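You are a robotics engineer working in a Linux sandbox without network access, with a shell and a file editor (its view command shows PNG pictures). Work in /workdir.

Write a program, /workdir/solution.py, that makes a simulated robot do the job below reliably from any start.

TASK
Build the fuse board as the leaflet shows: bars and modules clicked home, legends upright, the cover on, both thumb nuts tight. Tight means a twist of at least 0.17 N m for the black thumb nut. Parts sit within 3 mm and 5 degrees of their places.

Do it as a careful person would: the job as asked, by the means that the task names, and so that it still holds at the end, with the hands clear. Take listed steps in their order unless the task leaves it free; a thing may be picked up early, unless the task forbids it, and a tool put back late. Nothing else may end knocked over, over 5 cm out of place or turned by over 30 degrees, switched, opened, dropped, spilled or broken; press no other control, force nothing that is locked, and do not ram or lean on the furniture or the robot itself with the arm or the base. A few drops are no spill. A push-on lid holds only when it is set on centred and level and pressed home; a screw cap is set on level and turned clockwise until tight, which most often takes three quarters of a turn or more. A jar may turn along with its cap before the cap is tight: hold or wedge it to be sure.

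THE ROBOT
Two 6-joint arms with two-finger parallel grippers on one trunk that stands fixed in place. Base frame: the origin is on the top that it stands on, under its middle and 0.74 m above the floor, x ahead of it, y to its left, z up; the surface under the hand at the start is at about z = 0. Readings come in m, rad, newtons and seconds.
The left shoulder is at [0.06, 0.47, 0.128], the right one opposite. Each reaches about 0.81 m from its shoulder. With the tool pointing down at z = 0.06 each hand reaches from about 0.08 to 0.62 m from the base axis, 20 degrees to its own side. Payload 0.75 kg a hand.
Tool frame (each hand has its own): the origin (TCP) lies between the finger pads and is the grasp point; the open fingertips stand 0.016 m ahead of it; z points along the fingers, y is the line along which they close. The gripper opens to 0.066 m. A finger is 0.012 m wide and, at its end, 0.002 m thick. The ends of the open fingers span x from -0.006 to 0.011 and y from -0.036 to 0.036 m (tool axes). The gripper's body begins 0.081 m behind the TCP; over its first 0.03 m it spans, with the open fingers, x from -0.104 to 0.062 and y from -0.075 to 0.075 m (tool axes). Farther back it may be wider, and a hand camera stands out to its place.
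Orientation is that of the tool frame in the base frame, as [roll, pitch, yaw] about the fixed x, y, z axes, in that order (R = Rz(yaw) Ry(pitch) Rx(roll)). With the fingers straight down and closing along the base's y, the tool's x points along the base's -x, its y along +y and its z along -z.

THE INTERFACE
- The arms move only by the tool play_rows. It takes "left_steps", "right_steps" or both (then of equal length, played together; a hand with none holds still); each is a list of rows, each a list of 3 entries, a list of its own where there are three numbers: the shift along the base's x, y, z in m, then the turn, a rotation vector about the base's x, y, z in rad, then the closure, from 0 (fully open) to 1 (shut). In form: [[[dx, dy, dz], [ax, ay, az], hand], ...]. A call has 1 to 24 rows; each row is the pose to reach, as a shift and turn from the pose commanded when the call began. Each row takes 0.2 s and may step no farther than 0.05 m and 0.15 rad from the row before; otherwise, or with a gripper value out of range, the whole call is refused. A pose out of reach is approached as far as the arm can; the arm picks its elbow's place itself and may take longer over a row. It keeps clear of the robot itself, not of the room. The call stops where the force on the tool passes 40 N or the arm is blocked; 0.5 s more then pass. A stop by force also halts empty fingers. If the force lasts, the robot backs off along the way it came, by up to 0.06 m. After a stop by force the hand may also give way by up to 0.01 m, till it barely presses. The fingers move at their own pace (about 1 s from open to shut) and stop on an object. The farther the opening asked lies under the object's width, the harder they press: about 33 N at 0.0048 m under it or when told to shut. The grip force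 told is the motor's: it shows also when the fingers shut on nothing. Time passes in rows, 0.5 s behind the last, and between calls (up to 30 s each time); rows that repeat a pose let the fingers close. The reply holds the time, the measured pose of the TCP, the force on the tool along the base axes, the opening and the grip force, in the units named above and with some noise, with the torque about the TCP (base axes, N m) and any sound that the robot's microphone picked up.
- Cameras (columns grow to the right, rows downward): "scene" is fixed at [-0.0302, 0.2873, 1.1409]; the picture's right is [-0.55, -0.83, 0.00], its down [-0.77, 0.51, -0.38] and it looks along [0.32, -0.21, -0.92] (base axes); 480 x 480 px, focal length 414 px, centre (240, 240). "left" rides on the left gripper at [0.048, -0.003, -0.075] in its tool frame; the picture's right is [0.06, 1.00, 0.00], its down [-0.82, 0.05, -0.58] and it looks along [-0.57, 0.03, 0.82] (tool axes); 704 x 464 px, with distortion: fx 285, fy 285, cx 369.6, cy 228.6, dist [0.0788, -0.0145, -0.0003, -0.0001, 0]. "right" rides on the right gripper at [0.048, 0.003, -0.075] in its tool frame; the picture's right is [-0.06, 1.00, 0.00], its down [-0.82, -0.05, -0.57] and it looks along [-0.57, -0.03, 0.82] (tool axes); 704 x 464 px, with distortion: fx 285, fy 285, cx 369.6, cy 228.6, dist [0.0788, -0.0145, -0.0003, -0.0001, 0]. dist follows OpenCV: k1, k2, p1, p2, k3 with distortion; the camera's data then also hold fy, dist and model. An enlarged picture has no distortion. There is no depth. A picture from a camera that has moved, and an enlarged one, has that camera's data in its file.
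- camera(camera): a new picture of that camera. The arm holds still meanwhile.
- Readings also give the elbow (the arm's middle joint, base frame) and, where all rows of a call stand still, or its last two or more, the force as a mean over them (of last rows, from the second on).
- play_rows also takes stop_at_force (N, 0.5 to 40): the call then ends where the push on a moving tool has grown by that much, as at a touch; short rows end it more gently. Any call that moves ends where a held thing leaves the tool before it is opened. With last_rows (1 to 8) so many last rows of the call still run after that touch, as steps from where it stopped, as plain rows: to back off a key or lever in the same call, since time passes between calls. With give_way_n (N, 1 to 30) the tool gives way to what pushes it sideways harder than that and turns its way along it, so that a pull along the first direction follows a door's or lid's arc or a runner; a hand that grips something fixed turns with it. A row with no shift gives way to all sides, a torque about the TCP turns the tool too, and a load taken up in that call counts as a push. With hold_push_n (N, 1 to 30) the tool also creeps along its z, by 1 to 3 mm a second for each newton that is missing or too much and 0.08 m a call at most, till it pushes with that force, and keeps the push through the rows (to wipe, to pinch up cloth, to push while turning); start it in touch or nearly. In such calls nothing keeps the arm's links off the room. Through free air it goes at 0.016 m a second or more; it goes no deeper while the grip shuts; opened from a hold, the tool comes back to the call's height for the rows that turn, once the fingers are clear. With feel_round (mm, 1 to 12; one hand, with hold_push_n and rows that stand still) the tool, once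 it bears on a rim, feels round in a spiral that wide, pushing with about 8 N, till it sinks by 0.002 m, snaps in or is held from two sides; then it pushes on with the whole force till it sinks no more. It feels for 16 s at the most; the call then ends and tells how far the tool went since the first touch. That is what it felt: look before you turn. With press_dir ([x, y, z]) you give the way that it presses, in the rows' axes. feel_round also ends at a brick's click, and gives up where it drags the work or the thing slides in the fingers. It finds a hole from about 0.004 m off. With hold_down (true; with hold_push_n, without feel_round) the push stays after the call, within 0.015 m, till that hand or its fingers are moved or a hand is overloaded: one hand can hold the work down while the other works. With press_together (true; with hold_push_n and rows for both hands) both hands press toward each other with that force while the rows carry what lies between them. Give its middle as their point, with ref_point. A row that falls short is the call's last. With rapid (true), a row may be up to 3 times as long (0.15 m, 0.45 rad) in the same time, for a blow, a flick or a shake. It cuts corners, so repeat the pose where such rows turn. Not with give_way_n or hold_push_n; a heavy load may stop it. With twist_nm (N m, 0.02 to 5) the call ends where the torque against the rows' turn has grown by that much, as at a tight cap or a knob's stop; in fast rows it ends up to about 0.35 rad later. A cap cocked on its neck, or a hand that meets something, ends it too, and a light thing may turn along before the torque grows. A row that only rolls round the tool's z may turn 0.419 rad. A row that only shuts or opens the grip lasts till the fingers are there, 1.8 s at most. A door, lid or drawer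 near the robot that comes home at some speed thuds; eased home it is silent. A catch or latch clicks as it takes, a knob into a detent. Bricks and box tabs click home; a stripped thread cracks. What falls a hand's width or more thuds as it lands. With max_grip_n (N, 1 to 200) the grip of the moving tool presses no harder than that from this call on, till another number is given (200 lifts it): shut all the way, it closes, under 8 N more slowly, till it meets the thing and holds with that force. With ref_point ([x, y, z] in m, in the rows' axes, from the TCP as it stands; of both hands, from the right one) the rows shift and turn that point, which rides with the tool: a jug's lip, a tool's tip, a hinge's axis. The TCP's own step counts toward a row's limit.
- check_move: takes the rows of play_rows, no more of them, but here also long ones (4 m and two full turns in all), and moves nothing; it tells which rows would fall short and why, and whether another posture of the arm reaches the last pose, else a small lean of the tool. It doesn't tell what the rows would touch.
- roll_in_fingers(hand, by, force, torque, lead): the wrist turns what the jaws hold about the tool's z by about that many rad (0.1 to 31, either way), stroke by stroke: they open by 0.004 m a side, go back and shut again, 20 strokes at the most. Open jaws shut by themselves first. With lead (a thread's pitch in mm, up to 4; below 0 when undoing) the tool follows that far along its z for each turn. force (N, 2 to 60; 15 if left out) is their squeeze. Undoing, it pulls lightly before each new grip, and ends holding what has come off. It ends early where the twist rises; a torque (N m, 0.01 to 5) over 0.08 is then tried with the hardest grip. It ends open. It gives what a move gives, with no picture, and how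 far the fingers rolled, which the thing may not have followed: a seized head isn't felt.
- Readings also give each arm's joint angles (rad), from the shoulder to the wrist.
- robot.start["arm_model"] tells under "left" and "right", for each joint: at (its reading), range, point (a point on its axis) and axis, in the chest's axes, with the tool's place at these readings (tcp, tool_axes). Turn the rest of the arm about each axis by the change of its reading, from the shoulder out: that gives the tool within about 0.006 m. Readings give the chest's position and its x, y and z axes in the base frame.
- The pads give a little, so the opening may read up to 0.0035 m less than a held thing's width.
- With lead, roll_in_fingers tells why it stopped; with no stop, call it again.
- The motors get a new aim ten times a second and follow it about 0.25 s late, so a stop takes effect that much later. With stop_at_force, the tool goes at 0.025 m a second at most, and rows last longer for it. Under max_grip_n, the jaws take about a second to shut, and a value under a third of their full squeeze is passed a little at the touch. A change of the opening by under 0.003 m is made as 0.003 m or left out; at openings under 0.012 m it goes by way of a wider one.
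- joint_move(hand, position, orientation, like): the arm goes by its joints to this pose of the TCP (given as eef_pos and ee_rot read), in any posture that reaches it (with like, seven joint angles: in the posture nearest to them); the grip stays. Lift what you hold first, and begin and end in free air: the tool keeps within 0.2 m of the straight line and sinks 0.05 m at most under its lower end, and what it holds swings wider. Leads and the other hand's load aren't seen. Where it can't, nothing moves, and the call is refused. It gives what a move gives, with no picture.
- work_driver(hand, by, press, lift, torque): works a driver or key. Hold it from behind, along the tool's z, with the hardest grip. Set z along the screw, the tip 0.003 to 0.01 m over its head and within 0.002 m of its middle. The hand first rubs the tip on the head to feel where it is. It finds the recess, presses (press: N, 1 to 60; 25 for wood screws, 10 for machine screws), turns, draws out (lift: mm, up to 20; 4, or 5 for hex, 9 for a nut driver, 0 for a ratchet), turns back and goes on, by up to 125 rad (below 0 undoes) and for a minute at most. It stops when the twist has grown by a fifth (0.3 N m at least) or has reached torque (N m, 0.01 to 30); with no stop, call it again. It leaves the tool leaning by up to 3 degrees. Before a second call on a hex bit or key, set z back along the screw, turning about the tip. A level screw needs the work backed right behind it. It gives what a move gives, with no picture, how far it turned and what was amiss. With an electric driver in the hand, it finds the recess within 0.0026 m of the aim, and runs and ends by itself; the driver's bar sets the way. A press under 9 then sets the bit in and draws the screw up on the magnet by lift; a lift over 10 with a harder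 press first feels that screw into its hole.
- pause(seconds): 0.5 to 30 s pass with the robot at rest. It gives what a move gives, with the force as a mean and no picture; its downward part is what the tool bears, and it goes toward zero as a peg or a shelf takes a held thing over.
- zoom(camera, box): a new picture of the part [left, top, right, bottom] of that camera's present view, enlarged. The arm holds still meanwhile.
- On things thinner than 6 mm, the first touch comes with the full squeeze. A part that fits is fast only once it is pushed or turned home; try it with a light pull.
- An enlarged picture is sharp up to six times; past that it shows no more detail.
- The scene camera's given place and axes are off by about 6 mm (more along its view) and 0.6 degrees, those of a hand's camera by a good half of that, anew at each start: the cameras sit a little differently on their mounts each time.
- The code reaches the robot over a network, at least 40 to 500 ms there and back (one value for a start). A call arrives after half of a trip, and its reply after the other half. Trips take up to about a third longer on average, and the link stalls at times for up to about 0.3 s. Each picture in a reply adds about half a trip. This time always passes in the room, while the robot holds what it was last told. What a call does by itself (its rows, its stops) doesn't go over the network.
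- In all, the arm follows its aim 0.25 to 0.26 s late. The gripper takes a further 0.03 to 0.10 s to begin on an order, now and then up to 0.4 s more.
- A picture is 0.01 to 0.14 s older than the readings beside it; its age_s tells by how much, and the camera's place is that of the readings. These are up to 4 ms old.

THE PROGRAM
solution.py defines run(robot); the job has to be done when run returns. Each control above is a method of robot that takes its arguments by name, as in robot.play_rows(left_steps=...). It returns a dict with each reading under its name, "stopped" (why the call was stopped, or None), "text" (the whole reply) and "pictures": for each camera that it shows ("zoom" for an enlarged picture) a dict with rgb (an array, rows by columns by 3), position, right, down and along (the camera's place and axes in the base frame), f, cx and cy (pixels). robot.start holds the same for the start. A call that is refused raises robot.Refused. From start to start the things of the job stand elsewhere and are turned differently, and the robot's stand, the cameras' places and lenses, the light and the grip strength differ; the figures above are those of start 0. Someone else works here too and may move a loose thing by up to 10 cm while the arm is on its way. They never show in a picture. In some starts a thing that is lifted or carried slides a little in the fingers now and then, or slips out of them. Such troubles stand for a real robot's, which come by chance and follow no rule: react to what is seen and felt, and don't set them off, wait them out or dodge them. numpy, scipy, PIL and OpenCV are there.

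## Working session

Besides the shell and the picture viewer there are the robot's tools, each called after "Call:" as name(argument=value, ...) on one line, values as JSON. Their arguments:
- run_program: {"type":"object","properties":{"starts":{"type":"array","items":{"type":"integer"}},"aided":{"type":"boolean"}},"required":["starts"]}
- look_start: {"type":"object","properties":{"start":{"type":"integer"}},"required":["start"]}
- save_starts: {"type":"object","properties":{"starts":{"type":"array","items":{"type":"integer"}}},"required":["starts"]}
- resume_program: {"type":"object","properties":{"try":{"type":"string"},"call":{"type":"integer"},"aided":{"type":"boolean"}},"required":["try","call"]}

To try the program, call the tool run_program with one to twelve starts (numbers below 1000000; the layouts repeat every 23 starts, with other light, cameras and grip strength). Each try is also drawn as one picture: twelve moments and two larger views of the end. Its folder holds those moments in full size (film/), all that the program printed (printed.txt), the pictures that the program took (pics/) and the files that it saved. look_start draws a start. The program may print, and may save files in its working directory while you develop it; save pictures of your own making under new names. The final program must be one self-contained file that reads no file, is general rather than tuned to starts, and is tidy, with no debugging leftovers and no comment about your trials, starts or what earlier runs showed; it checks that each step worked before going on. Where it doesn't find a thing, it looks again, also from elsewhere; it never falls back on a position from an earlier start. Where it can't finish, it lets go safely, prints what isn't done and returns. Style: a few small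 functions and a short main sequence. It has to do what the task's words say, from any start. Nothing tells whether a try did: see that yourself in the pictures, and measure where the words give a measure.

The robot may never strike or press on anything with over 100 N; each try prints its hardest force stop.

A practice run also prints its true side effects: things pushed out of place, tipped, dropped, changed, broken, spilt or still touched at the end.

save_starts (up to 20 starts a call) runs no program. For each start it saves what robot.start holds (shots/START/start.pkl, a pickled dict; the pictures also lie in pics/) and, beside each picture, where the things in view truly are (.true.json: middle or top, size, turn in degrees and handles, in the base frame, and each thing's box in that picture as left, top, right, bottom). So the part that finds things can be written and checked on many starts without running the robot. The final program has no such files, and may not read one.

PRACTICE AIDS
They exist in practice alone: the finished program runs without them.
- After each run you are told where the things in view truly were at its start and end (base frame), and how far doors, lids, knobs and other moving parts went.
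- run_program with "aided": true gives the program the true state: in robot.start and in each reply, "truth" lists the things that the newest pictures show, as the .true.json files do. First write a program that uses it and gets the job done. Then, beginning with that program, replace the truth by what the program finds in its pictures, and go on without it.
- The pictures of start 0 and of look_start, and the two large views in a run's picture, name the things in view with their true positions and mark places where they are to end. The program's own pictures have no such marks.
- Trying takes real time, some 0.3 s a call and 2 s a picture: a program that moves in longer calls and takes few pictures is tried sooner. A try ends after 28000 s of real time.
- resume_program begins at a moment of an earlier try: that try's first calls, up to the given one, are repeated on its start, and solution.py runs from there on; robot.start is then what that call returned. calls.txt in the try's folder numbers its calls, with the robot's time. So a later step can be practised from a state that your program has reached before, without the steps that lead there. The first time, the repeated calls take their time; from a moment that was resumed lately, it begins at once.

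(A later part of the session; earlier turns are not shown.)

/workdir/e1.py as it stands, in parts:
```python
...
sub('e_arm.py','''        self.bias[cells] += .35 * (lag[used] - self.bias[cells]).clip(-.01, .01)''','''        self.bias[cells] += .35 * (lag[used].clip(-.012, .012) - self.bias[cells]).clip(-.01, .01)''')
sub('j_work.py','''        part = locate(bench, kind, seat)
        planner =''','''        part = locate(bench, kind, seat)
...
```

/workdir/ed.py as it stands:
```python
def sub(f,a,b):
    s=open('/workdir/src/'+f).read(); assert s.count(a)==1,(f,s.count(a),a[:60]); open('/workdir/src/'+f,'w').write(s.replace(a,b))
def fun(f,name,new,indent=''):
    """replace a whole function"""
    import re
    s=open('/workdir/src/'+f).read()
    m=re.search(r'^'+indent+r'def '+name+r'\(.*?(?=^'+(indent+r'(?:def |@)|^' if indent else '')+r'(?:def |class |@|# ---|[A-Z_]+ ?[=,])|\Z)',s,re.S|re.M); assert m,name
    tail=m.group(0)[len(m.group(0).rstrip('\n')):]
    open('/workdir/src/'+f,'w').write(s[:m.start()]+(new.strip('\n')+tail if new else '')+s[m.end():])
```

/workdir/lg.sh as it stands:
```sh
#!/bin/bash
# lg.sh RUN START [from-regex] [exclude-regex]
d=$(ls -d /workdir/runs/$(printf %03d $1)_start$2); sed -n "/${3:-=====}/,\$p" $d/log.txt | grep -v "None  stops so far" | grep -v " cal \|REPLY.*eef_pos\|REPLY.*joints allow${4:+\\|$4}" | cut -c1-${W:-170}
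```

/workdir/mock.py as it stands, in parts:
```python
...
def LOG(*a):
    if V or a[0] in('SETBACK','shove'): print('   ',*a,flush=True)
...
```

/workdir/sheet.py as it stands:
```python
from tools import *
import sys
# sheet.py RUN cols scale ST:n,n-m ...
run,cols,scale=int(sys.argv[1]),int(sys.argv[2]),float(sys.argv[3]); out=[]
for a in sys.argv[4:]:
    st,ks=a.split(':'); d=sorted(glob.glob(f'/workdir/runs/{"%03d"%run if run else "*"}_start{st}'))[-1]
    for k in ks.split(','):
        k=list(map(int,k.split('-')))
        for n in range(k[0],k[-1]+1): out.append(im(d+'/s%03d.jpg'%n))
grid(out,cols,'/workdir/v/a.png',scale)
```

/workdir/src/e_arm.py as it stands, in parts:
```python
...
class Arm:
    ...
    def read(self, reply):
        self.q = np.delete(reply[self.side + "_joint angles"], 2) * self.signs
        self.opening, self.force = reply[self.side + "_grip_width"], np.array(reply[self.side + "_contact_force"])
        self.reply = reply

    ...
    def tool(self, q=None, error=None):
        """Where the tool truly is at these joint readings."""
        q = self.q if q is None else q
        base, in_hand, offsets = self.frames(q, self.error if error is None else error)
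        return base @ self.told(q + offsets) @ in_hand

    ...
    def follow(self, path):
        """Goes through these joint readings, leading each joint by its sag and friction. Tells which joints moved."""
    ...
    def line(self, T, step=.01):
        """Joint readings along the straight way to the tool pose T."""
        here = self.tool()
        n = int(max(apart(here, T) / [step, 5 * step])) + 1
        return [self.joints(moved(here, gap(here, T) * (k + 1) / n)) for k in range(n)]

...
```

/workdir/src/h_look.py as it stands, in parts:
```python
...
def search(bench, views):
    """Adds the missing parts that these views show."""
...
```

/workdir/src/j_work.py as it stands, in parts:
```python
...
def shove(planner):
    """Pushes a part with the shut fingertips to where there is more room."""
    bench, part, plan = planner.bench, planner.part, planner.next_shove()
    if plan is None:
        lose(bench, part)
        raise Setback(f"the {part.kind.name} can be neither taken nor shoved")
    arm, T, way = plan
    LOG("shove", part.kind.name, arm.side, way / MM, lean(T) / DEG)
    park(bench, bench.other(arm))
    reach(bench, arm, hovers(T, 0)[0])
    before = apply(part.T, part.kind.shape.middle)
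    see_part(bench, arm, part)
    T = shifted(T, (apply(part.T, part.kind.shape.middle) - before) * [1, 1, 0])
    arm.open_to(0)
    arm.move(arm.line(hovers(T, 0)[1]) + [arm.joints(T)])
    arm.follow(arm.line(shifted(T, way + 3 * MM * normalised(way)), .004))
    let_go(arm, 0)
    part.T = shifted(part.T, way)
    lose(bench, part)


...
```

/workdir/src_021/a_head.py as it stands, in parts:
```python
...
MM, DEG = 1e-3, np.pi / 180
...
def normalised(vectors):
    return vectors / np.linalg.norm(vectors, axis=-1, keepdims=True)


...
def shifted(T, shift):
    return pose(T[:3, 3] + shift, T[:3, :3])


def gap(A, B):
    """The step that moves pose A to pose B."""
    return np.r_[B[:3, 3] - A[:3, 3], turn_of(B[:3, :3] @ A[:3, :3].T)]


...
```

```bash
cd /workdir && cat src/b_shape.py src/c_models.py src/d_vision.py
```

```text
# ---------------------------------------------------------------- models

# Colours as logarithms against the box's white: brightness, red over blue, green over both.
TO_TINT = np.array([[1, 1, 1], [3, 0, -3], [-2, 4, -2]]).T / 3
COLOURS = dict(white=(.03, 0, 0), mat=(-.84, -.12, .12), wood=(-.24, .32, .06), black=(-1.26, -.04, -.02),
               shell=(-.3, -.03, .01), blue=(-.72, -1.03, -.09), green=(-.85, -.2, .88), red=(-.65, 1.08, -.63),
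               yellow=(-.5, 1.36, .67), purple=(-.68, -.29, -.68), orange=(-.75, 1.13, .02), copper=(-1.1, 1, -.05),
               brass=(-.72, .58, .18), tin=(-.5, .13, .03), grey=(-.42, -.05, 0), hole=(-1.9, -.04, 0), screw=(-.97, -.02, 0),
               steel=(-.54, -.04, 0), paper=(-.2, .07, 0), unknown=(0, 0, 0))
PAINT, TINTS = {name: k for k, name in enumerate(COLOURS)}, np.array(list(COLOURS.values()))


class Shape:
    """Convex pieces, given as (corners in mm, colour), with points along their edges.

    An edge between faces whose normals agree better than crease shows only as a silhouette.
    """

    def __init__(self, pieces, step=3, crease=.85):
        self.crease = crease
        self.corners = [np.asarray(c, float) * MM for c, _ in pieces]
        self.paint = np.array([PAINT[colour] for _, colour in pieces])
        planes, edges = [], []
        for k, corners in enumerate(self.corners):
            hull = ConvexHull(corners)
            eq = hull.equations
            planes.append(eq[np.unique(eq.round(5) + 0., axis=0, return_index=True)[1]])
            for (i, m), j in np.ndenumerate(hull.neighbors):
                if j > i and eq[i, :3] @ eq[j, :3] < .9999:
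                    ia, ib = np.delete(hull.simplices[i], m)
                    a, b = corners[ia], corners[ib]
                    n = max(1, round(np.linalg.norm(b - a) / step / MM))
                    edges += [[*(a + (b - a) * t), *(b - a) / n, *eq[i, :3], *eq[j, :3], k, ia, ib, t]
                              for t in (np.arange(n) + .5) / n]
        self.planes, self.first = np.vstack(planes), np.cumsum([0] + [len(p) for p in planes[:-1]])
        edges = np.array(edges)
        P, n1, n2 = edges[:, :3], edges[:, 6:9], edges[:, 9:12]
        a, b, c = (self.paint_at(P + n * .1 * MM) for n in (2 * n1 - n2, 2 * n2 - n1, n1 + n2))
        flush = (c < 0) & (np.maximum(a, b) == self.paint[edges[:, 12].astype(int)])
        self.edges = edges[~flush & (np.minimum(a, b) < 0)]
        every = np.vstack(self.corners)
        self.frame = np.vstack([every, self.edges[:, :3]])
        self.low, self.high = every.min(0), every.max(0)
        self.middle, self.radius = (self.low + self.high) / 2, np.linalg.norm(self.high - self.low) / 2

    def outside(self, points):
        """How far the points lie outside each piece."""
        return np.maximum.reduceat(points @ self.planes[:, :3].T + self.planes[:, 3], self.first, axis=1)

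    def paint_at(self, points):
        d = self.outside(points)
        return np.where(d.min(1) < 0, self.paint[d.argmin(1)], -1)

    def cast(self, origin, rays):
        """Distance along each ray to the shape, and the paint that it meets."""
        if len(rays) > 2000:
            return map(np.concatenate, zip(*(self.cast(origin, some) for some in np.array_split(rays, len(rays) // 1000))))
        slope = (self.planes[:, :3] @ rays.T).astype(np.float32) + np.float32(1e-12)
        t = -(self.planes[:, :3] @ origin + self.planes[:, 3]).astype(np.float32)[:, None] / slope
        enter = np.maximum.reduceat(np.where(slope < 0, t, 0), self.first)
        enter[enter >= np.minimum.reduceat(np.where(slope > 0, t, np.inf), self.first)] = np.inf
        return enter.min(0), self.paint[enter.argmin(0)]


@lru_cache(None)
def surface(shape, count):
    """About so many points spread evenly over the shape: place, normal and paint; and the area of each."""
    hulls = [ConvexHull(corners) for corners in shape.corners]
    faces = np.vstack([hull.points[hull.simplices] for hull in hulls])
    normals = np.vstack([hull.equations[:, :3] for hull in hulls])
    paints = np.repeat(shape.paint, [len(hull.simplices) for hull in hulls])
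    areas = np.cumsum(np.linalg.norm(np.cross(faces[:, 1] - faces[:, 0], faces[:, 2] - faces[:, 0]), axis=1) / 2)
    k = np.arange(count) + .5
    face = np.searchsorted(areas, k * areas[-1] / count)
    s, t = np.sqrt(k * .7549 % 1), k * .5698 % 1
    P = np.einsum("kc,kcx->kx", np.c_[1 - s, s * (1 - t), s * t], faces[face])
    bare = np.all([shape.paint_at(P + normals[face] * out * MM) < 0 for out in (.1, 5)], axis=0)
    return P[bare], normals[face][bare], paints[face][bare], areas[-1] / count


def block(x0, x1, y0, y1, z0, z1):
    return np.array(list(itertools.product((x0, x1), (y0, y1), (z0, z1))), float)


def disc(x, y, radius, z0, z1, sides=12):
    turns = np.arange(sides) * 2 * np.pi / sides
    return np.array([[x + radius * np.cos(a), y + radius * np.sin(a), z] for a in turns for z in (z0, z1)])


def loft(*sections):
    """The corners of a piece with the given level sections, each as x0, x1, y0, y1, z."""
    return np.array([[x, y, z] for x0, x1, y0, y1, z in sections for x in (x0, x1) for y in (y0, y1)], float)


def mirrored(axis, *pieces):
    return [(corners * (1 - flip * axis), colour) for corners, colour in pieces for flip in (0, 2)]


def socket(x, colour):
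    walls = mirrored(Y, (loft((-41.5, 41.5, 7.5, 10.5, 4), (-41.5, 41.5, 7.5, 10.5, 7.5), (-41.5, 41.5, 9, 10.5, 9)), colour))
    walls += mirrored(X, (loft((38.5, 41.5, -10.5, 10.5, 4), (38.5, 41.5, -10.5, 10.5, 7.5), (40, 41.5, -10.5, 10.5, 9)), colour))
    return [(corners + [x, 61, 0], colour) for corners, _ in walls]


def box_shape():
    jaws = mirrored(Y, (loft((80, 90.6, 3.6, 6.6, 4), (80, 90.6, 3.6, 6.6, 14.5), (80, 90.6, 5.1, 6.6, 16)), "black"))
    clip = jaws + [(loft((90.6, 94.6, -6.6, 6.6, 4), (90.6, 94.6, -6.6, 6.6, 14.5), (92.1, 94.6, -6.6, 6.6, 16)), "black")]
    half = [(block(132, 135, -92, 92, 4, 30), "white"), (block(43.1, 76.9, 92, 95, 8, 30), "white"),
            (block(103.1, 135, 92, 95, 8, 30), "white"), (disc(112, -70, 5, 4, 61.5), "white"),
            (disc(112, -70, 3, 61.5, 75), "steel"), *((corners - 52 * Y, colour) for corners, colour in clip),
            (loft((108.5, 118, -16, 16, 16), (108.5, 118, -16, 16, 27), (111, 118, -16, 16, 29)), "black"),
            *mirrored(Y, (block(112.6, 146.5, 95.9, 106.5, 0, 7), "wood"), (block(135.9, 146.5, 72.6, 95.9, 0, 7), "wood"))]
    return Shape([(block(-135, 135, -95, 95, 0, 4), "white"), (block(-135, 135, -95, -92, 4, 30), "white"),
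                  (block(-135, 135, 92, 95, 4, 8), "white"), (block(-16.9, 16.9, 92, 95, 8, 30), "white"),
                  (block(-119.6, 119.6, -11.5, 11.5, 4, 14), "steel"),
                  *mirrored(Y, (block(-119.6, 119.6, 11.5, 17.5, 15, 16), "steel")),
                  *mirrored(X, *half), *socket(-58, "blue"), *socket(58, "green")])


def module_shape(colour, ways):
    w, lever = 9 * ways - .25, 9 * ways - 2.6
    pieces = [(loft((1 - w, w - 1, -40, 40, 5), (-w, w, -41, 41, 6), (-w, w, -41, 41, 49)), "shell"),
              (block(-w, w, -22.5, 22.5, 49, 67), colour),
              *mirrored(Y, (loft((1.5 - w, w - 1.5, 19.5, 41, 0), (-w, w, 18, 41, 1.5), (-w, w, 18, 41, 5)), "shell"))]
    if colour != "grey":
        pieces += [(block(-lever, lever, -14, -7, 67, 75.5), "shell" if colour == "black" else "black")]
        pieces += [(disc(x, y, 3.5, 49, 49.2, 8), "screw") for x in ((0,), (-9, 9))[ways - 1] for y in (-32, 32)]
    return Shape(pieces)


def bar_shape(colour):
    return Shape([(loft((-37, 37, -6, 6, 0), (-38, 38, -7, 7, 1), (-38, 38, -7, 7, 16)), colour),
                  (block(-35, 35, -4.5, 4.5, 16, 24), "brass"),
                  *((disc(x, 0, 2.8, 24, 24.2, 10), "tin") for x in range(-28, 29, 8))])


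@lru_cache(None)
def fingers(opening, grow):
    """Both fingers in the tool frame, this many mm apart and larger by a margin that grows away from the tips."""
    def piece(more, *sections):
        return loft(*((x0 - more, x1 + more, y0, y1 + more, z) for x0, x1, y0, y1, z in sections)) + opening / 2 * Y
    return Shape(mirrored(Y, (piece(grow, (-1, 9.3, 0, 1.3, 16 + grow / 2), (-9.7, 15, 2, 15.4, -14)), "black"),
                          (piece(2 * grow, (-9.7, 15, 2, 15.4, -14), (-22, 21, 4, 27, -40)), "black"),
                          (piece(3 * grow, (-24, 26, 4, 27, -40), (-28, 30, 5, 30, -54), (-22, 22, 5, 30, -80)), "black")))


FINGERTIPS = Shape([(corners / MM, "black") for corners in fingers(66, 0).corners[:2]], 1, crease=-1)
BACKDROP = Shape([(block(-900, 900, -900, 900, 200, 210), "white")], 900)
PALM = Shape([(corners, "black") for corners in (block(-28, 28, -83, 83, -114, -72), block(-49, 40, -28, 28, -146, -74),
                                                 block(20, 70, -19, 19, -104, -64), block(-112, -45, -32, 32, -150, -86),
                                                 block(-45, 45, -45, 45, -237, -135))], 10)
ARM_LINKS = (Shape([(loft((-35, 25, -45, 45, -30), (-35, 103, -45, 45, 335)), "black")], 25),
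             Shape([(block(0, 330, -40, 40, -35, 35), "black")], 25))
BOX = box_shape()
MAT = Shape([(block(-450, 450, -120, 210, -9, -.3), "wood"), (block(-444, 444, -114, 204, -.3, 0), "mat")], 10)
TABLE = Shape([(block(-900, 700, -400, 500, -30, -9), "wood")], 500)
LEAFLET = Shape([(loft((-212, 212, 220, 400, -9), (-212, 212, 358, 364, 256)), "paper")], 500)
TRUNK = Shape([(disc(0, 0, 52, 0, 70), "black"), (disc(0, 0, 30, 0, 900), "black"),
               *mirrored(Y, (disc(60, 470, 113, 0, 88), "black"), (disc(60, 470, 65, 0, 170), "black"))], 500)
GROMMET = Shape([*mirrored(Y, (loft((-17, 17, 3, 6, 0), (-17, 17, 2, 6, 2), (-17, 17, 2, 6, 25)), "black")),
                 (block(-12.5, 12.5, -2, 2, 4, 24.5), "hole"), (block(-12.5, 12.5, -2, 2, 24.5, 25), "black")], 2)
BUSBAR = Shape([(block(-90, 90, -3, 3, 0, 24), "orange"),
                *((block(x - 2.8, x + 2.8, 3, 22, 0, 1.5), "copper") for x in range(-72, 73, 18))])
COVER = Shape([*mirrored(Y, (block(-135, 135, 92, 95, 0, 32), "white"), (block(-135, 135, 23, 95, 32, 35), "white"),
                         (block(-112, 112, 23, 26, 35, 47.5), "white")),
               *mirrored(X, (block(132, 135, -92, 92, 0, 32), "white"), (block(109, 135, -23, 23, 32, 35), "white"),
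                         (block(109, 112, -23, 23, 35, 47.5), "white"), (disc(112, -70, 4.2, 35, 35.2), "hole"))])
NUT = Shape([(disc(0, 0, 12.6, 4, 16), "black"), (disc(0, 0, 8, 0, 4), "black"), (disc(0, 0, 3.3, 16, 16.2), "hole")], 2)


UPRIGHT, ON_X, ON_Y, UPSIDE_DOWN = ([rot(axis * a * DEG) for a in angles] for axis, angles in
                                    ((X, [0]), (Y, [90, -90]), (X, [90, -90]), (X, [180])))


class Kind:
    """A kind of part; lengths are given in mm.

    key: its telling colour; rests: the ways it likes to lie; seats: its places in the box;
    pinches: the axis, width and points of each way to hold it; entry: how far over its seat it first touches;
    play: how far aside it may be there if it is to click home; folds: how often it looks the same in a full turn.
    """

    def __init__(self, name, shape, key, rests, seats=(), pinches=(), entry=0, play=0, folds=1):
        self.name, self.shape, self.key, self.rests, self.pinches = name, shape, PAINT[key], rests, pinches
        self.seats = [pose(np.array(seat) * MM) for seat in seats]
        self.entry, self.play, self.folds, self.on_rail = entry * MM, play * MM, folds, shape.high[2] > .06


def lattice(xs, ys, zs):
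    return list(itertools.product(xs, ys, zs))


def module(name, ways, *places):
    colour, aside = name.split()[0].replace("white", "shell"), (0, -3.5 * ways, 3.5 * ways)
    pinches = [(Y, 45, lattice(aside, [0], [57.5, 60, 62.5])), (X, 18 * ways - .5, [(0, 0, 55), *lattice([0], [-28, 0, 28], [35])])]
    return Kind(name, module_shape(colour, ways), colour, UPRIGHT + ON_X, [(x, 0, 11) for x in places], pinches,
                entry=5, play=1.3, folds=1 + (colour == "grey"))


def bar(name, place):
    colour, along = name.split()[0], (0, -12, 12, -28, 28)
    return Kind(name, bar_shape(colour), colour, UPRIGHT + ON_Y[:1], [(place, 61, 4)],
                [(Y, 14, lattice(along, [0], [13, 15])), (Z, 24, lattice(along, [-4, -2, 2, 4], [12]))], entry=5, play=1.8, folds=2)


BOX_KIND = Kind("box", BOX, "white", UPRIGHT)
COVER_KIND = Kind("cover", COVER, "white", UPRIGHT, [(0, 0, 30)], [(Y, 52, lattice([0, -15, 15], [0], [42.5]))], entry=16)
NUT_KIND = Kind("thumb nut", NUT, "black", UPRIGHT, [(-112, -70, 65), (112, -70, 65)],
                [(rot(Z * a * DEG) @ X, 25, [(0, 0, 10)]) for a in range(0, 180, 30)], entry=10, folds=12)
KINDS = [Kind("grommet", GROMMET, "black", UPRIGHT + ON_Y[:1], [(x, 93.5, 4) for x in (-90, -30, 30, 90)],
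              [(Y, 12, lattice([0], [0], [15, 12.5, 19])), (X, 34, lattice([0], [0, -2.5, 2.5, -4.5, 4.5], [12.5, 17]))],
              entry=26, folds=2),
         bar("blue neutral bar", -58), bar("green earth bar", 58),
         Kind("busbar", BUSBAR, "orange", UPRIGHT + ON_Y, [(0, -52, 4)],
              [(Y, 6, lattice([0, -20, 20], [0], [14])), (Z, 24, lattice([-9, 9, -27, 27, -45, 45], [-3, 0, 4.5], [12]))], entry=12),
         module("red main switch", 2, -90), module("white trip switch", 2, -54), module("black breaker", 1, -27),
         module("purple breaker", 1, -9, 9), module("yellow breaker", 1, 27), module("blue breaker", 1, 45, 63),
         module("green breaker", 1, 81), module("grey blank", 1, 99), COVER_KIND, NUT_KIND]

# ---------------------------------------------------------------- vision

class View:
    """A picture without distortion, with the pose T of its camera."""

    def __init__(self, picture):
        rgb, self.f = picture["rgb"], picture["f"]
        self.centre = np.array([picture["cx"], picture["cy"]]) - .5
        self.free = np.pad(np.ones(rgb.shape[:2], np.uint8)[3:-3, 3:-3], 3)
        self.rgb, self.image = rgb, cv2.GaussianBlur(rgb.astype(np.float32), (0, 0), .7) + 14
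        axes = np.array([picture["right"], picture["down"], picture["along"]]).T
        self.T = pose(picture["position"], Rotation.from_matrix(axes).as_matrix())

    def pixels(self, in_camera):
        return in_camera[..., :2] / np.maximum(in_camera[..., 2:], 1e-3) * self.f + self.centre

    def project(self, points):
        return self.pixels(apply(inv(self.T), points))

    def rays(self, uv):
        rays = np.c_[(uv - self.centre) / self.f, np.ones(len(uv))] @ self.T[:3, :3].T
        return rays / np.linalg.norm(rays, axis=1, keepdims=True)

    def sees(self, uv):
        u, v = np.clip(uv.round(), 0, np.array(self.free.shape[::-1]) - 1).astype(int).T
        return self.free[v, u].T > 0

    def colours(self, uv):
        uv = uv.astype(np.float32)
        return cv2.remap(self.image, uv[..., 0], uv[..., 1], cv2.INTER_LINEAR, borderMode=cv2.BORDER_REPLICATE)

    def hide(self, hulls):
        """Masks the convex hulls of these sets of points, given in the camera's frame."""
        for points in hulls:
            ahead, behind = points[points[:, 2] > 3 * MM], points[points[:, 2] <= 3 * MM]
            cuts = [a + (b - a) * (a[2] - 3 * MM) / (a[2] - b[2]) for a in ahead for b in behind]
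            if len(ahead):
                corners = self.pixels(np.vstack([ahead, *cuts])).clip(-3e4, 3e4)
                cv2.fillConvexPoly(self.free, cv2.convexHull(corners.astype(np.int32)), 0)


def cast(origin, rays, things):
    """Distance, paint and index of what each ray meets first among things, a list of (shape, pose)."""
    far, paint, index = np.full(len(rays), np.inf), np.full(len(rays), PAINT["unknown"]), np.full(len(rays), -1)
    for k, (shape, T) in enumerate(things):
        to = apply(T, shape.middle) - origin
        near = np.flatnonzero(to @ to - np.maximum(rays @ to, 0) ** 2 < shape.radius ** 2)
        if len(near):
            t, p = shape.cast(apply(inv(T), origin), rays[near] @ T[:3, :3])
            ahead = t < far[near]
            far[near[ahead]], paint[near[ahead]], index[near[ahead]] = t[ahead], p[ahead], k
    return far, paint, index


def outline(view, things, others, most=700):
    """The edge points of things that the view shows: place, pixel, normal, length and the expected contrast."""
    eye, rows = view.T[:3, 3], []
    for shape, T in things:
        P, t, n1, n2 = apply(T, shape.edges[:, :3]), *(shape.edges[:, k:k + 3] @ T[:3, :3].T for k in (3, 6, 9))
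        front1, front2 = ((P - eye) * n1).sum(1) < 0, ((P - eye) * n2).sum(1) < 0
        shown = np.where((n1 * n2).sum(1) > shape.crease, front1 != front2, front1 | front2)
        shown &= ((P - eye) @ view.T[:3, 2] > .02) & view.sees(view.project(P))
        rows.append(np.c_[P, t, np.arange(len(P))][shown])
    rows = np.vstack(rows)
    stride = max(1, len(rows) / most)
    P, t, ids = np.split(rows[np.arange(0, len(rows) - .5, stride).astype(int)], [3, 6], axis=1)
    uv = view.project(P)
    along = view.project(P + t / 2) - view.project(P - t / 2)
    length = np.linalg.norm(along, axis=1) + 1e-9
    normal = along[:, ::-1] * [-1, 1] / length[:, None]
    far, paint, _ = cast(eye, view.rays(np.vstack([uv, uv - 1.5 * normal, uv + 1.5 * normal])), things + others)
    keep = far[:len(P)] > np.linalg.norm(P - eye, axis=1) - .6 * MM
    _, before, after = paint.reshape(3, -1)
    contrast = TINTS[after] - TINTS[before]
    contrast[np.maximum(before, after) >= PAINT["steel"]] = 0
    return [a[keep] for a in (P, uv, normal, length, contrast, length * stride, ids[:, 0].astype(int))]


def edge_peaks(view, uv, normal, length, contrast, reach):
    """Strength and offset of the fitting edges met along each normal, in cells of half a pixel."""
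    offsets = np.arange(-2 * reach - 2, 2 * reach + 3) / 2
    along = normal[:, ::-1] * [1, -1] * np.minimum(length, 12)[:, None]
    line = uv[:, None] + normal[:, None] * offsets[:, None]
    profile = sum(view.colours(line + a * along[:, None]) for a in (-.33, 0, .33))
    level = gaussian_filter1d(profile, 8, axis=1)[:, 1:-1]
    change = (profile[:, 2:] - profile[:, :-2]) / level @ TO_TINT
    size, expected = np.linalg.norm(change, axis=2), np.linalg.norm(contrast, axis=1, keepdims=True)
    agree = np.einsum("nkc,nc->nk", change, contrast) / (size * expected + 1e-9)
    sure = np.clip(expected / .2 - 1, 0, 1)
    strength = size ** 2 / (size ** 2 + (.035 + .05 * expected) ** 2) * (sure * agree.clip(0) ** 3 + (1 - sure) * .5)
    rise = np.linalg.norm(profile[:, 2:] - profile[:, :-2], axis=2)
    a, b, c = rise[:, :-2], rise[:, 1:-1], rise[:, 2:]
    peaks = strength[:, 1:-1] * ((b >= a) & (b > c)) * view.sees(line[:, 2:-2])
    return peaks, offsets[2:-2] + np.clip((a - c) / np.minimum(a - 2 * b + c, -1e-6), -1, 1) / 4, .5 + sure[:, 0] / 2


def gather(views, things, others, pivot, cov):
    """Edge evidence for things in all views, and how each edge point moves as the things move about the pivot."""
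    found = [(view, *outline(view, things, others)) for view in views]
    found = [f for f in found if len(f[1])]
    if not found:
        return None
    J = []
    for view, P, uv, normal, *_ in found:
        C = apply(inv(view.T), P)
        g = np.c_[normal, -(normal * C[:, :2]).sum(1) / C[:, 2]] * view.f / C[:, 2:] @ view.T[:3, :3].T
        J.append(np.c_[g, np.cross(P - pivot, g)])
    J = np.vstack(J)
    scatter = np.percentile(np.sqrt(((J @ cov) * J).sum(1)), 80)
    reach = int(np.clip(2.5 * scatter + 4, 4, 60))
    peaks, offsets, trust = map(np.concatenate, zip(*(edge_peaks(f[0], *f[2:6], reach) for f in found)))
    weight = np.concatenate([np.minimum(f[6], 20) for f in found]) * trust / 20
    return J, peaks, offsets, weight, scatter


def best_step(J, peaks, offsets, weight, scatter, doubt, mean, cov):
    """The step that lays the edge points on the picture's edges: many guesses, sharpened and thinned out in turn."""
    prior, rows, middle = np.linalg.inv(cov), np.arange(len(J)), peaks.shape[1] // 2
    guesses = np.random.default_rng(0).normal(size=(int(min(40 * scatter ** 2, 3000)), 6)) @ np.linalg.cholesky(doubt).T
    steps, pairs = np.vstack([np.zeros(6), guesses]), (J[:, :, None] * J[:, None]).reshape(-1, 36)
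    for blur, keep in ((4, 100), (2.5, 40), (1.5, 16), (.9, 6), (.6, 3)):
        if blur > max(scatter, .9):
            continue
        near, pull = (gaussian_filter1d(a, 2 * blur, axis=1, mode="constant") * 5 * blur for a in (peaks, peaks * offsets))
        near[:, 0] = near[:, -1] = 0
        for k in range(6):
            cells = np.clip(np.rint(2 * steps @ J.T) + middle, 0, 2 * middle).astype(int)
            support = near[rows, cells]
            w = weight * support / (support + .3)
            score = np.log1p(support / .3) @ weight - ((steps - mean) @ prior * (steps - mean)).sum(1) / 2
            order = np.argsort(-score)[:keep]
            steps, cells, support, w, score = (a[order] for a in (steps, cells, support, w, score))
            information = (w @ pairs).reshape(-1, 6, 6) / (.6 * blur) ** 2 + prior
            if k < 5:
                aim = (w * pull[rows, cells] / (support + 1e-6)) @ J / (.6 * blur) ** 2 + prior @ mean
                steps = np.linalg.solve(information, aim[..., None])[..., 0]
    return steps[0], np.linalg.inv(information[0]), w[0].sum() / weight.sum()


def fit(views, things, others, T, cov, rounds=3):
    """Moves frame T, and the things with it, onto the views' edges. Gives its pose, covariance and the share matched."""
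    now, doubt, share = T, cov, 0
    for k in range(rounds):
        doubt = 4 * doubt + cov / 30 ** k if k else cov
        evidence = gather(views, [(s, now @ inv(T) @ P) for s, P in things], others, now[:3, 3], doubt)
        if evidence is None:
            return T, cov, 0
        step, doubt, share = best_step(*evidence, doubt, gap(now, T), cov)
        now = moved(now, step)
    return now, doubt, share
```

```bash
cd /workdir && ls runs | tail -15; W=150 ./lg.sh 21 31 "===== 8" "above\|force\|width\|at grasp" | sed -n 1,70p
```

```text
019_start5
019_start6
020_start5
021_start30
021_start31
021_start32
021_start33
021_start34
021_start35
021_start36
021_start37
021_start38
021_start39
021_start40
021_start41
 1494 c470 ===== 8 white trip switch 3411
 1506 c474 => white trip switch [420.2 -181.9 28.2] [1.00 -0.01 0.00] 0.36 2851.9 0.92
 1506 c474 => grommet [400.5 -97.8 38.6] [0.04 0.00 -1.00] 0.54 106.4 0.69
 1506 c474 #218 search
 1506 c474 shove white trip switch right [-18.8 6.8 0.00] 0.00
 1518 c475 #219 part white trip switch 0.52 0.95 [-1.4 -4.1 1.0 -0.05 -0.51 0.24]
 1537 c484 => white trip switch [409.9 -182.6 29.9] [1.00 -0.01 0.01] 0.48 3049.6 0.94
 1537 c484 #222 search
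 1537 c484 shove white trip switch right [-18.8 6.8 0.00] 0.00
 1547 c485 #223 part white trip switch 0.57 0.96 [0.03 -1.5 -1.3 -0.11 -0.34 0.52]
 1564 c494 => white trip switch [406.0 -180.6 30.5] [1.00 0.01 -0.00] 0.40 2920.2 0.93
 1564 c494 #226 search
 1564 c494 shove white trip switch right [-18.8 6.8 0.00] 0.00
 1574 c495 #227 part white trip switch 0.58 0.96 [-1.1 -2.0 -2.7 -0.16 -0.07 -0.02]
 1591 c504 => white trip switch [399.8 -181.1 27.2] [1.00 -0.02 0.01] 0.54 3092.7 0.95
 1591 c504 #230 search
 1591 c504 shove white trip switch right [-18.8 6.8 0.00] 0.00
 1600 c505 #231 part white trip switch 0.58 0.95 [-0.90 -0.87 1.0 -0.22 -0.05 0.14]
 1617 c514 => white trip switch [390.4 -178.8 27.0] [1.00 0.01 -0.00] 0.56 3098.3 0.94
 1617 c514 #234 search
 1617 c514 shove white trip switch right [18.8 6.8 0.00] 17.2
 1626 c515 #235 part white trip switch 0.58 0.80 [1.0 -0.86 1.2 -0.57 -0.64 -0.39]
 1644 c524 => white trip switch [405.4 -173.2 27.3] [1.00 0.00 0.01] 0.56 3192.4 0.95
 1644 c524 #238 search
 1644 c524 pick white trip switch right 0.00 [7.0 0.00 62.5] [-1.0 0.00 -0.00] 0.05
 1659 c526 #239 part white trip switch 0.56 0.87 [0.84 0.66 -0.69 -0.08 -0.16 -0.07]
 1663 c528 #240 part white trip switch 0.47 0.90 [-0.85 -1.8 1.6 0.05 -0.11 0.38]
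 1668 c531 set down [325.8 -200.0 26.7] 0.00
 1673 c532 #241 load white trip switch 0.54 [-0.34 -0.59 3.0 0.30 0.85 0.27]
 1676 c534 down [-0.83 0.53 -0.98 0.38 -0.17 0.02]
 1680 c537 pick white trip switch right 40.0 [0.00 0.00 60.0] [-0.77 0.00 -0.64] 0.05
 1689 c539 #242 part white trip switch 0.54 0.90 [-2.7 1.7 0.71 -0.36 -0.68 0.64]
 1693 c541 #243 part white trip switch 0.48 0.86 [-0.53 -0.37 -0.07 -0.48 0.07 -0.09]
 1698 c544 set down [460.0 -68.0 9.0] 50.0
 1709 c546 #244 load white trip switch 0.39 [0.38 0.31 -0.32 -0.31 -0.08 0.07]
 1709 c546 #245 load white trip switch 0.38 [0.41 0.32 -0.43 -0.30 0.06 0.09]
 1712 c548 down [-1.6 1.9 1.9 0.12 -0.14 0.34]
 1716 c551 SETBACK the white trip switch cannot be got into a grip that seats it
 1717 c553 pick white trip switch right 10.0 [7.0 0.00 57.5] [-0.17 0.00 -0.98] 0.06
 1720 c554 #246 part white trip switch 0.55 0.94 [-4.5 0.98 -0.51 -0.32 -0.16 0.70]
 1723 c556 #247 part white trip switch 0.56 0.93 [0.12 -0.17 -0.01 -0.21 -0.20 -0.06]
 1733 c561 #248 load white trip switch 0.45 [3.3 0.52 0.46 -0.42 0.29 0.06]
 1736 c562 #249 load white trip switch 0.42 [0.01 0.01 -0.20 -0.03 -0.06 -0.04]
 1736 c562 #250 load white trip switch 0.41 [0.02 -0.00 -0.21 -0.02 -0.06 -0.04]
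 1739 c564 peck [0.83 0.84 4.5] [0.76 -0.63 4.5 0.09 0.17 0.27] [-0.10 -1.4 13.3]
 1742 c566 pushed 16 [-0.08 0.32 2.1 -0.77 0.50 0.39] False
 1744 c567 REPLY play_rows None snap 
 1745 c568 pushed 24 [0.37 0.05 0.10 -0.88 0.44 0.27] True
 1749 c571 ===== 9 black breaker 3798
 1749 c571 pick black breaker right 10.0 [3.5 0.00 57.5] [-0.17 0.00 -0.98] 0.06
 1753 c572 #251 part black breaker 0.61 0.72 [-1.5 -0.73 2.4 -0.34 -0.34 -1.2]
 1755 c574 #252 part black breaker 0.63 0.77 [-0.24 -0.44 0.61 -0.37 -0.26 -0.06]
 1766 c579 #253 load black breaker 0.53 [-0.14 0.81 -2.2 -0.60 -0.44 0.65]
 1768 c580 #254 load black breaker 0.51 [-0.12 -0.74 0.58 0.69 0.19 0.21]
 1771 c582 peck [0.70 2.4 3.9] [2.4 -0.60 3.9 0.08 -0.17 0.14] [-0.30 -1.8 11.4]
 1774 c585 peck [0.57 3.0 4.0] [3.0 0.55 4.0 0.33 -0.28 0.01] [2.2 -0.60 12.6]
 1777 c588 peck [0.77 1.8 3.4] [1.8 -0.67 3.4 -0.07 0.04 0.15] [-0.90 -3.0 9.9]
 1779 c590 #255 load black breaker 0.52 [0.17 0.68 -0.48 -0.63 -0.26 -0.12]
 1782 c592 peck [1.1 2.3 4.6] [2.3 -1.0 4.6 0.16 -0.28 0.07] [1.5 -0.10 12.6]
 1786 c595 peck [0.88 2.1 4.9] [2.1 -0.85 4.9 0.29 -0.29 0.05] [0.80 -1.8 12.7]
 1789 c598 peck [0.49 2.4 4.9] [2.4 -0.43 4.9 0.29 -0.03 -0.09] [0.90 -4.6 10.6]
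 1792 c601 peck [0.88 0.45 4.2] [0.40 -0.70 4.2 0.24 -0.15 0.26] [0.90 -1.6 11.3]
 1794 c602 REPLY play_rows None snap 
 1795 c603 pushed 16 [-0.16 0.47 0.17 -0.46 0.35 0.29] True
 1798 c606 ===== 10 purple breaker 3918
 1798 c606 pick purple breaker right 0.00 [3.5 0.00 57.5] [0.00 0.00 -1.0] 0.06
 1802 c607 #256 part purple breaker 0.58 0.83 [-0.80 -0.30 -0.17 -0.59 -0.08 -0.46]
 1804 c609 #257 part purple breaker 0.57 0.85 [0.16 0.25 -0.21 -0.58 -0.14 0.11]
 1811 c612 REPLY play_rows stopped in row 5 (right hand): the held thing left the tool; the commanded pose is now the measured one  
 1811 c612 SETBACK the right arm fell short: stopped in row 5 (right hand): the held thing left the tool; the commanded pose is now the measured one
```

```bash
cd /workdir && W=220 ./lg.sh 21 32 "===== 17" "above" | sed -n 1,30p; free -m; nproc
```

```text
 2350 c1057 ===== 17 cover 5314
 2350 c1057 pick cover left 0.00 [0.00 0.00 42.5] [0.00 0.00 -1.0] 0.07
 2358 c1059 #342 part cover 0.48 0.94 [1.7 -1.1 -0.87 -0.43 0.45 -0.45]
 2362 c1061 #343 part cover 0.42 0.91 [-0.09 -0.23 -0.03 -0.13 0.47 0.11]
 2366 c1063 at grasp [-0.17 0.49 6.4 -0.19 -0.05 -0.38]
 2367 c1064 REPLY play_rows stopped in row 1 (left hand): the force on the tool passed its limit at 46 N (the readings are from after the stop); the commanded pose is now the measured one  
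 2367 c1064 SETBACK the left arm fell short: stopped in row 1 (left hand): the force on the tool passed its limit at 46 N (the readings are from after the stop); the commanded pose is now the measured one
 2371 c1067 pick cover left 0.00 [0.00 0.00 42.5] [0.00 0.00 -1.0] 0.07
 2373 c1068 #344 part cover 0.25 0.59 [-4.1 -49.4 7.1 2.6 33.8 1.5]
 2373 c1068 #345 part cover 0.31 0.86 [-3.4 -7.1 46.8 0.68 0.20 0.10]
 2378 c1070 #346 part cover 0.48 0.93 [-1.9 8.5 -46.8 -0.28 0.28 -0.04]
 2383 c1071 REPLY play_rows stopped in row 11 (left hand): the force on the tool passed its limit at 46 N (the readings are from after the stop); the commanded pose is now the measured one  
 2383 c1071 SETBACK the left arm fell short: stopped in row 11 (left hand): the force on the tool passed its limit at 46 N (the readings are from after the stop); the commanded pose is now the measured one
 2387 c1074 pick cover left 0.00 [0.00 0.00 42.5] [0.00 0.00 -1.0] 0.07
 2388 c1075 #347 part cover 0.47 0.92 [0.06 -0.42 -0.26 -0.33 0.38 -0.12]
 2392 c1077 #348 part cover 0.42 0.91 [0.36 0.11 0.02 -0.11 0.52 -0.02]
 2396 c1078 REPLY play_rows stopped in row 4 (left hand): the force on the tool passed its limit at 42 N (the readings are from after the stop); the commanded pose is now the measured one  
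 2396 c1078 SETBACK the left arm fell short: stopped in row 4 (left hand): the force on the tool passed its limit at 42 N (the readings are from after the stop); the commanded pose is now the measured one
 2399 c1081 pick cover left 0.00 [15.0 0.00 42.5] [0.00 0.00 -1.0] 0.07
 2401 c1082 #349 part cover 0.47 0.93 [-0.77 -0.42 -0.46 -0.34 0.44 0.02]
 2405 c1084 #350 part cover 0.42 0.91 [0.20 -0.26 -0.34 -0.13 0.48 0.09]
 2409 c1086 REPLY play_rows stopped in row 1 (left hand): the force on the tool passed its limit at 42 N (the readings are from after the stop); the commanded pose is now the measured one  
 2409 c1086 SETBACK the left arm fell short: stopped in row 1 (left hand): the force on the tool passed its limit at 42 N (the readings are from after the stop); the commanded pose is now the measured one
 2413 c1089 pick cover left 0.00 [-15.0 0.00 42.5] [0.00 0.00 -1.0] 0.07
 2414 c1090 #351 part cover 0.48 0.93 [-0.48 0.47 0.09 -0.37 0.38 -0.10]
 2418 c1092 #352 part cover 0.42 0.90 [0.16 -0.72 -0.02 -0.22 0.46 -0.05]
 2422 c1093 REPLY play_rows stopped in row 4 (left hand): the force on the tool passed its limit at 42 N (the readings are from after the stop); the commanded pose is now the measured one  
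 2422 c1093 SETBACK the left arm fell short: stopped in row 4 (left hand): the force on the tool passed its limit at 42 N (the readings are from after the stop); the commanded pose is now the measured one
 2425 c1096 pick cover left 0.00 [0.00 0.00 42.5] [0.00 0.00 -1.0] 0.07
 2426 c1097 #353 part cover 0.48 0.93 [-0.37 0.31 -0.14 -0.40 0.38 0.01]
               total        used        free      shared  buff/cache   available
Mem:            3984         372        3326          13         523        3612
Swap:              0           0           0
2
```

```bash
cd /workdir && export OMP_NUM_THREADS=1 && python - <<'E'
from ed import *
sub('j_work.py','''    arm.follow(arm.line(shifted(T, way + 3 * MM * normalised(way)), .004))
''','''    end = shifted(T, way + 3 * MM * normalised(way))
    arm.follow(arm.line(end, .004))
    arm.follow(arm.line(shifted(end, gap(arm.tool(), end)[:3].clip(-.01, .01) * [1, 1, 0]), .004))
    LOG("shoved", gap(end, arm.tool()) / U, arm.force)
''')
E
grep -h "at grasp" runs/021_start*/log.txt | python -c "
import sys,re,numpy as np
a=np.array([[float(x) for x in re.search(r'\[(.*)\]',l).group(1).split()] for l in sys.stdin])
d=np.linalg.norm(a[:,:3],axis=1); print(len(d),np.sort(d)[-15:].round(1),np.percentile(d,[50,90]))"
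cat mock.py | head -60
```

```text
409 [ 3.1  3.2  3.2  3.4  3.5  3.5  3.8  4.   4.1  4.3  5.2  6.4 11.9 14.9
 17.7] [1.16279835 1.93232976]
from dev5 import *
import dev5
class Mock:
    class Refused(Exception): pass
    def __init__(s,b):
        s.b=b; s.t=0; s.cmd={a.side:a.told(a.q) for a in b.arms}; s.close={a.side:0 for a in b.arms}; s.width={a.side:0 for a in b.arms}; s.n=0
    def reply(s,heard=''):
        r=dict(stopped=None,text='twist',t=s.t,heard=heard); s.n+=1
        for a in s.b.arms:
            q=joints_for(inv(a.shoulder)@s.cmd[a.side])[0]; q=q-lead(q,a.way)
            r[a.side+'_joint angles']=np.insert(q*a.signs,2,0); r[a.side+'_contact_force']=[0,0,0]; r[a.side+'_grip_width']=max(.066*(1-s.close[a.side]),s.width[a.side])
            if .066*(1-s.close[a.side])>s.width[a.side]: s.width[a.side]=0
        return r
    def play_rows(s,**k):
        (name,rows),=k.items(); side=name[:-6]; assert len(rows)<=24
        last=np.zeros(6)
        for r in rows:
            d=np.r_[r[0],r[1]]; assert (apart(moved(np.eye(4),last),moved(np.eye(4),d))<[.05,.15]).all(),(last,d); last=d
        s.cmd[side]=moved(s.cmd[side],last); s.close[side]=rows[-1][2]; s.t+=.2*len(rows)+.7
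        return s.reply('snap' if len(rows)==9 else '')
    def joint_move(s,hand,position,orientation):
        s.cmd[hand]=pose(position,Rotation.from_euler('xyz',orientation).as_matrix()); return s.reply()
    def roll_in_fingers(s,**k): return dict(s.reply(),stopped='twist')
_close=dev5.close_on
def close_on2(pick,part): pick.arm.robot.width[pick.arm.side]=0; o=pick.arm.open_to; pick.arm.open_to=lambda x:(pick.arm.robot.width.__setitem__(pick.arm.side,pick.grasp.width-.001),o(x)); _close(pick,part); del pick.arm.open_to
dev5.close_on=close_on2
dev5.see_part=lambda *a:None
dev5.offset=lambda *a:np.zeros(2)
dev5.see_load=lambda b,a:setattr(a.held,'T',a.tool()@inv(a.grip))
def lose2(b,p): p.sure=True
dev5.lose=lose2
V=int(os.environ.get('V',0))
def LOG(*a):
    if V or a[0] in('SETBACK','shove'): print('   ',*a,flush=True)
dev5.LOG=LOG
for st in sys.argv[1:]:
    b=full_layout(int(st)); r=Mock(b); t0=time.time()
    for a in b.arms: a.robot=r
    try:
        for kind in KINDS:
            if kind is KINDS[4]: persist(b,stage_nuts)
            for seat in kind.seats:
                if not any(p.kind is kind for p in b.loose()): continue
                persist(b,mount,kind,b.box@seat,tries=3)
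    except Setback as s: print('FAILED',kind.name,s)
    print(st,'sim %.0f s, %d calls, cpu %.0f'%(r.t,r.n,time.time()-t0),flush=True)
```

```bash
cd /workdir && grep -A2 "at grasp" runs/021_start*/log.txt | python -c "
import sys,re,numpy as np
L=sys.stdin.read().split('\n')
for i,l in enumerate(L):
    if 'at grasp' in l:
        a=np.array([float(x) for x in re.search(r'\[(.*)\]',l).group(1).split()])
        if np.linalg.norm(a[:3])>3.3: print(l[5:130]); print('     ',L[i+1][25:140]); print('     ',L[i+2][25:140])
"
```

```text
021_start31/log.txt:  989 c275 at grasp [3.1 0.56 1.2 0.36 -0.22 -0.28]
        990 c276 width 10.5 12.0
       1004 c281 cal right 0.50 [-2.1 -1.2 -1.4 -0.19 0.09 -0.45]
021_start31/log.txt: 1727 c558 at grasp [0.98 2.8 2.8 0.14 -0.21 0.07]
       1728 c559 width 44.5 45.0
       1733 c561 cal right 0.41 [0.66 0.53 1.3 0.09 0.17 -0.32]
021_start32/log.txt: 1940 c858 at grasp [2.2 -0.77 2.6 -0.30 -0.07 0.39]
       1942 c859 width 44.4 45.0
       1949 c861 cal left 0.44 [-1.5 1.3 0.09 0.21 0.12 0.05]
021_start32/log.txt: 2366 c1063 at grasp [-0.17 0.49 6.4 -0.19 -0.05 -0.38]
       2367 c1064 REPLY play_rows stopped in row 1 (left hand): the force on the tool passed its limit at 46 N (the readi
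       2367 c1064 SETBACK the left arm fell short: stopped in row 1 (left hand): the force on the tool passed its limit a
021_start32/log.txt: 2466 c1117 at grasp [0.99 -1.3 14.8 -0.83 -0.80 -0.91]
       2468 c1118 width 23.2 25.0
       2473 c1120 cal left 0.42 [-1.3 -0.53 -0.33 0.27 -0.03 -0.05]
021_start33/log.txt:  473 c176 at grasp [1.1 1.6 4.8 0.71 -0.33 -0.25]
        474 c177 width 8.0 14.0
        479 c180 SETBACK the fingers missed the green earth bar
021_start33/log.txt:  896 c354 at grasp [1.4 0.33 11.8 0.51 -0.73 0.18]
        898 c355 width 0.00 45.0
        902 c358 SETBACK the fingers missed the white trip switch
021_start33/log.txt: 1894 c937 at grasp [0.96 2.1 3.6 0.41 -0.27 0.25]
       1896 c938 width 44.1 45.0
       1901 c940 cal right 0.32 [0.13 -1.0 -0.18 -0.20 0.13 0.07]
021_start35/log.txt: 2345 c916 at grasp [-1.2 1.4 -3.3 0.39 0.47 0.04]
       2347 c917 width 23.3 25.0
       2352 c919 cal left 0.32 [-1.5 -0.33 0.19 -0.08 0.14 0.57]
021_start37/log.txt:  312 c113 at grasp [-2.2 -0.49 -2.7 0.18 0.13 0.09]
        313 c114 width 23.7 24.0
        315 c115 hand over [289.5 33.3 142.5] [-12.0 0.00 15.0] [0.50 0.00 -0.87]
021_start37/log.txt:  530 c206 at grasp [-1.1 3.3 17.4 0.33 -0.70 0.97]
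        532 c207 width 8.1 6.0
        541 c210 cal right 0.46 [0.43 0.29 1.2 0.10 -0.08 -0.16]
021_start40/log.txt: 1294 c518 at grasp [1.0 -0.31 -3.9 -0.27 0.13 0.14]
       1296 c519 width 23.2 25.0
       1300 c521 cal right 0.45 [-0.51 -1.5 0.58 0.35 0.13 -0.07]
```

```bash
cd /workdir && grep -B8 -A22 "c206 at grasp" runs/021_start37/log.txt | cut -c1-170
```

```text
  502 c196 SETBACK the hand has no room at the busbar
  514 c201 cal right 0.41 [-1.5 -0.63 -0.59 -0.29 0.11 -0.03]
  514 c201 => busbar [524.0 -280.0 9.8] [0.09 -0.14 0.99] 0.21 1504.7 0.85
  514 c201 #77 search
  514 c201 pick busbar right 9.3 [0.00 0.00 14.0] [-0.17 0.00 -0.98] 0.02
  521 c202 #78 part busbar 0.29 0.82 [-1.4 -0.07 -1.1 3.1 3.5 0.63]
  521 c202 #79 part busbar 0.37 0.96 [6.8 -9.4 -24.1 -1.4 0.53 -0.08]
  526 c204 #80 part busbar 0.42 0.89 [0.05 -0.51 3.8 1.2 -0.06 -0.03]
  530 c206 at grasp [-1.1 3.3 17.4 0.33 -0.70 0.97]
  532 c207 width 8.1 6.0
  541 c210 cal right 0.46 [0.43 0.29 1.2 0.10 -0.08 -0.16]
  541 c210 #81 load busbar 0.44 [1.4 -0.36 -3.5 0.53 -0.20 -0.11]
  541 c210 #82 load busbar 0.60 [6.9 -0.32 -5.2 0.50 -2.3 -0.16]
  544 c211 cal right 0.48 [-0.40 0.09 0.79 0.06 -0.02 -0.05]
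  544 c211 #83 load busbar 0.57 [0.09 -0.01 -0.19 0.00 0.14 -0.04]
  546 c212 above [3.2 0.08 0.16 0.14 -0.05 -0.43]
  548 c213 peck [0.81 3.9 -4.8] [2.8 0.77 -4.8 0.56 -0.05 -0.71] [0.50 -0.60 16.0]
  555 c215 rubbed [0.49 0.78 -8.1] [-1.9 -7.0 3.1]
  559 c217 force [-1.3 -4.1 10.4]
  560 c218 pushed 10 [0.16 0.04 -0.59 -0.06 0.00 0.10]
  565 c221 cal right 0.49 [-0.14 -0.28 0.32 -0.02 0.22 -0.04]
  565 c221 #84 part busbar 0.50 0.91 [-0.67 0.41 0.60 -0.23 0.64 0.02]
  565 c221 left [-0.54 0.46 0.49]
  565 c221 left [-0.54 0.46 0.49]
  565 c221 ===== 7 red main switch 1254
  565 c221 pick thumb nut right 10.0 [-3.4 -2.0 9.3] [0.15 0.09 -0.98] 0.03
  570 c222 cal right 0.37 [-0.83 -1.00 -0.83 -0.49 -0.02 -0.02]
  570 c222 #85 part thumb nut 0.50 0.80 [-0.88 -2.1 0.21 0.26 0.74 -0.35]
  576 c224 cal right 0.25 [-0.69 0.01 0.43 -0.14 0.24 -0.04]
  576 c224 #86 part thumb nut 0.54 0.77 [1.1 0.93 0.99 -0.01 -0.20 -0.52]
  578 c225 at grasp [0.74 1.1 0.87 -0.11 -0.03 -0.38]
```

```bash
cd /workdir && grep -B22 "c196 SETBACK" runs/021_start37/log.txt | cut -c1-150; OMP_NUM_THREADS=1 python sheet.py 21 3 .6 37:72-80
```

```text
  462 c174 #70 load green earth bar 0.36 [0.09 0.19 -0.34 -0.34 -0.18 -0.10]
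  462 c174 #71 load green earth bar 0.36 [0.09 0.19 -0.34 -0.35 -0.18 -0.10]
  463 c175 above [3.5 -1.6 1.5 -0.10 -0.02 -0.26]
  465 c176 peck [0.46 2.8 4.6] [2.7 0.44 4.6 0.73 -0.36 -0.22] [1.1 1.0 12.1]
  468 c178 above [0.05 -3.4 -2.0 -0.16 0.22 -0.17]
  469 c179 peck [3.8 3.3 7.1] [3.3 3.8 7.1 1.1 -1.0 0.03] [-3.6 -4.1 0.20]
  471 c181 above [1.3 -0.30 -2.4 -0.31 -0.21 -0.33]
  473 c182 peck [0.38 0.47 1.8] [0.26 0.34 1.8 0.15 -0.30 0.31] [-0.10 -0.90 6.5]
  476 c183 force [-1.1 -1.2 18.5]
  477 c184 pushed 16 [0.52 0.52 0.78 0.44 0.20 -0.47] False
  479 c185 force [0.00 -0.70 23.9]
  480 c186 pushed 24 [0.05 0.41 1.3 0.49 0.17 -0.19] False
  483 c187 REPLY play_rows None snap 
  483 c187 force [-0.80 -2.1 33.0]
  484 c188 pushed 31 [0.33 0.12 -0.88 0.33 0.19 -0.28] True
  489 c191 ===== 6 busbar 1093
  489 c191 pick busbar right 8.7 [0.00 0.00 14.0] [-0.17 0.00 -0.98] 0.02
  497 c193 #72 part busbar 0.48 0.85 [-0.64 -4.6 -17.2 -7.0 6.8 -0.18]
  497 c193 SETBACK the hand has no room at the busbar
  500 c195 pick busbar right 10.0 [-20.0 0.00 14.0] [-0.17 0.00 -0.98] 0.02
  502 c196 #73 part busbar 0.33 0.79 [-9.4 14.6 -3.8 1.4 1.2 0.25]
  502 c196 #74 part busbar 0.33 0.79 [1.5 -5.1 -20.5 -2.8 -0.94 0.23]
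  502 c196 SETBACK the hand has no room at the busbar
```

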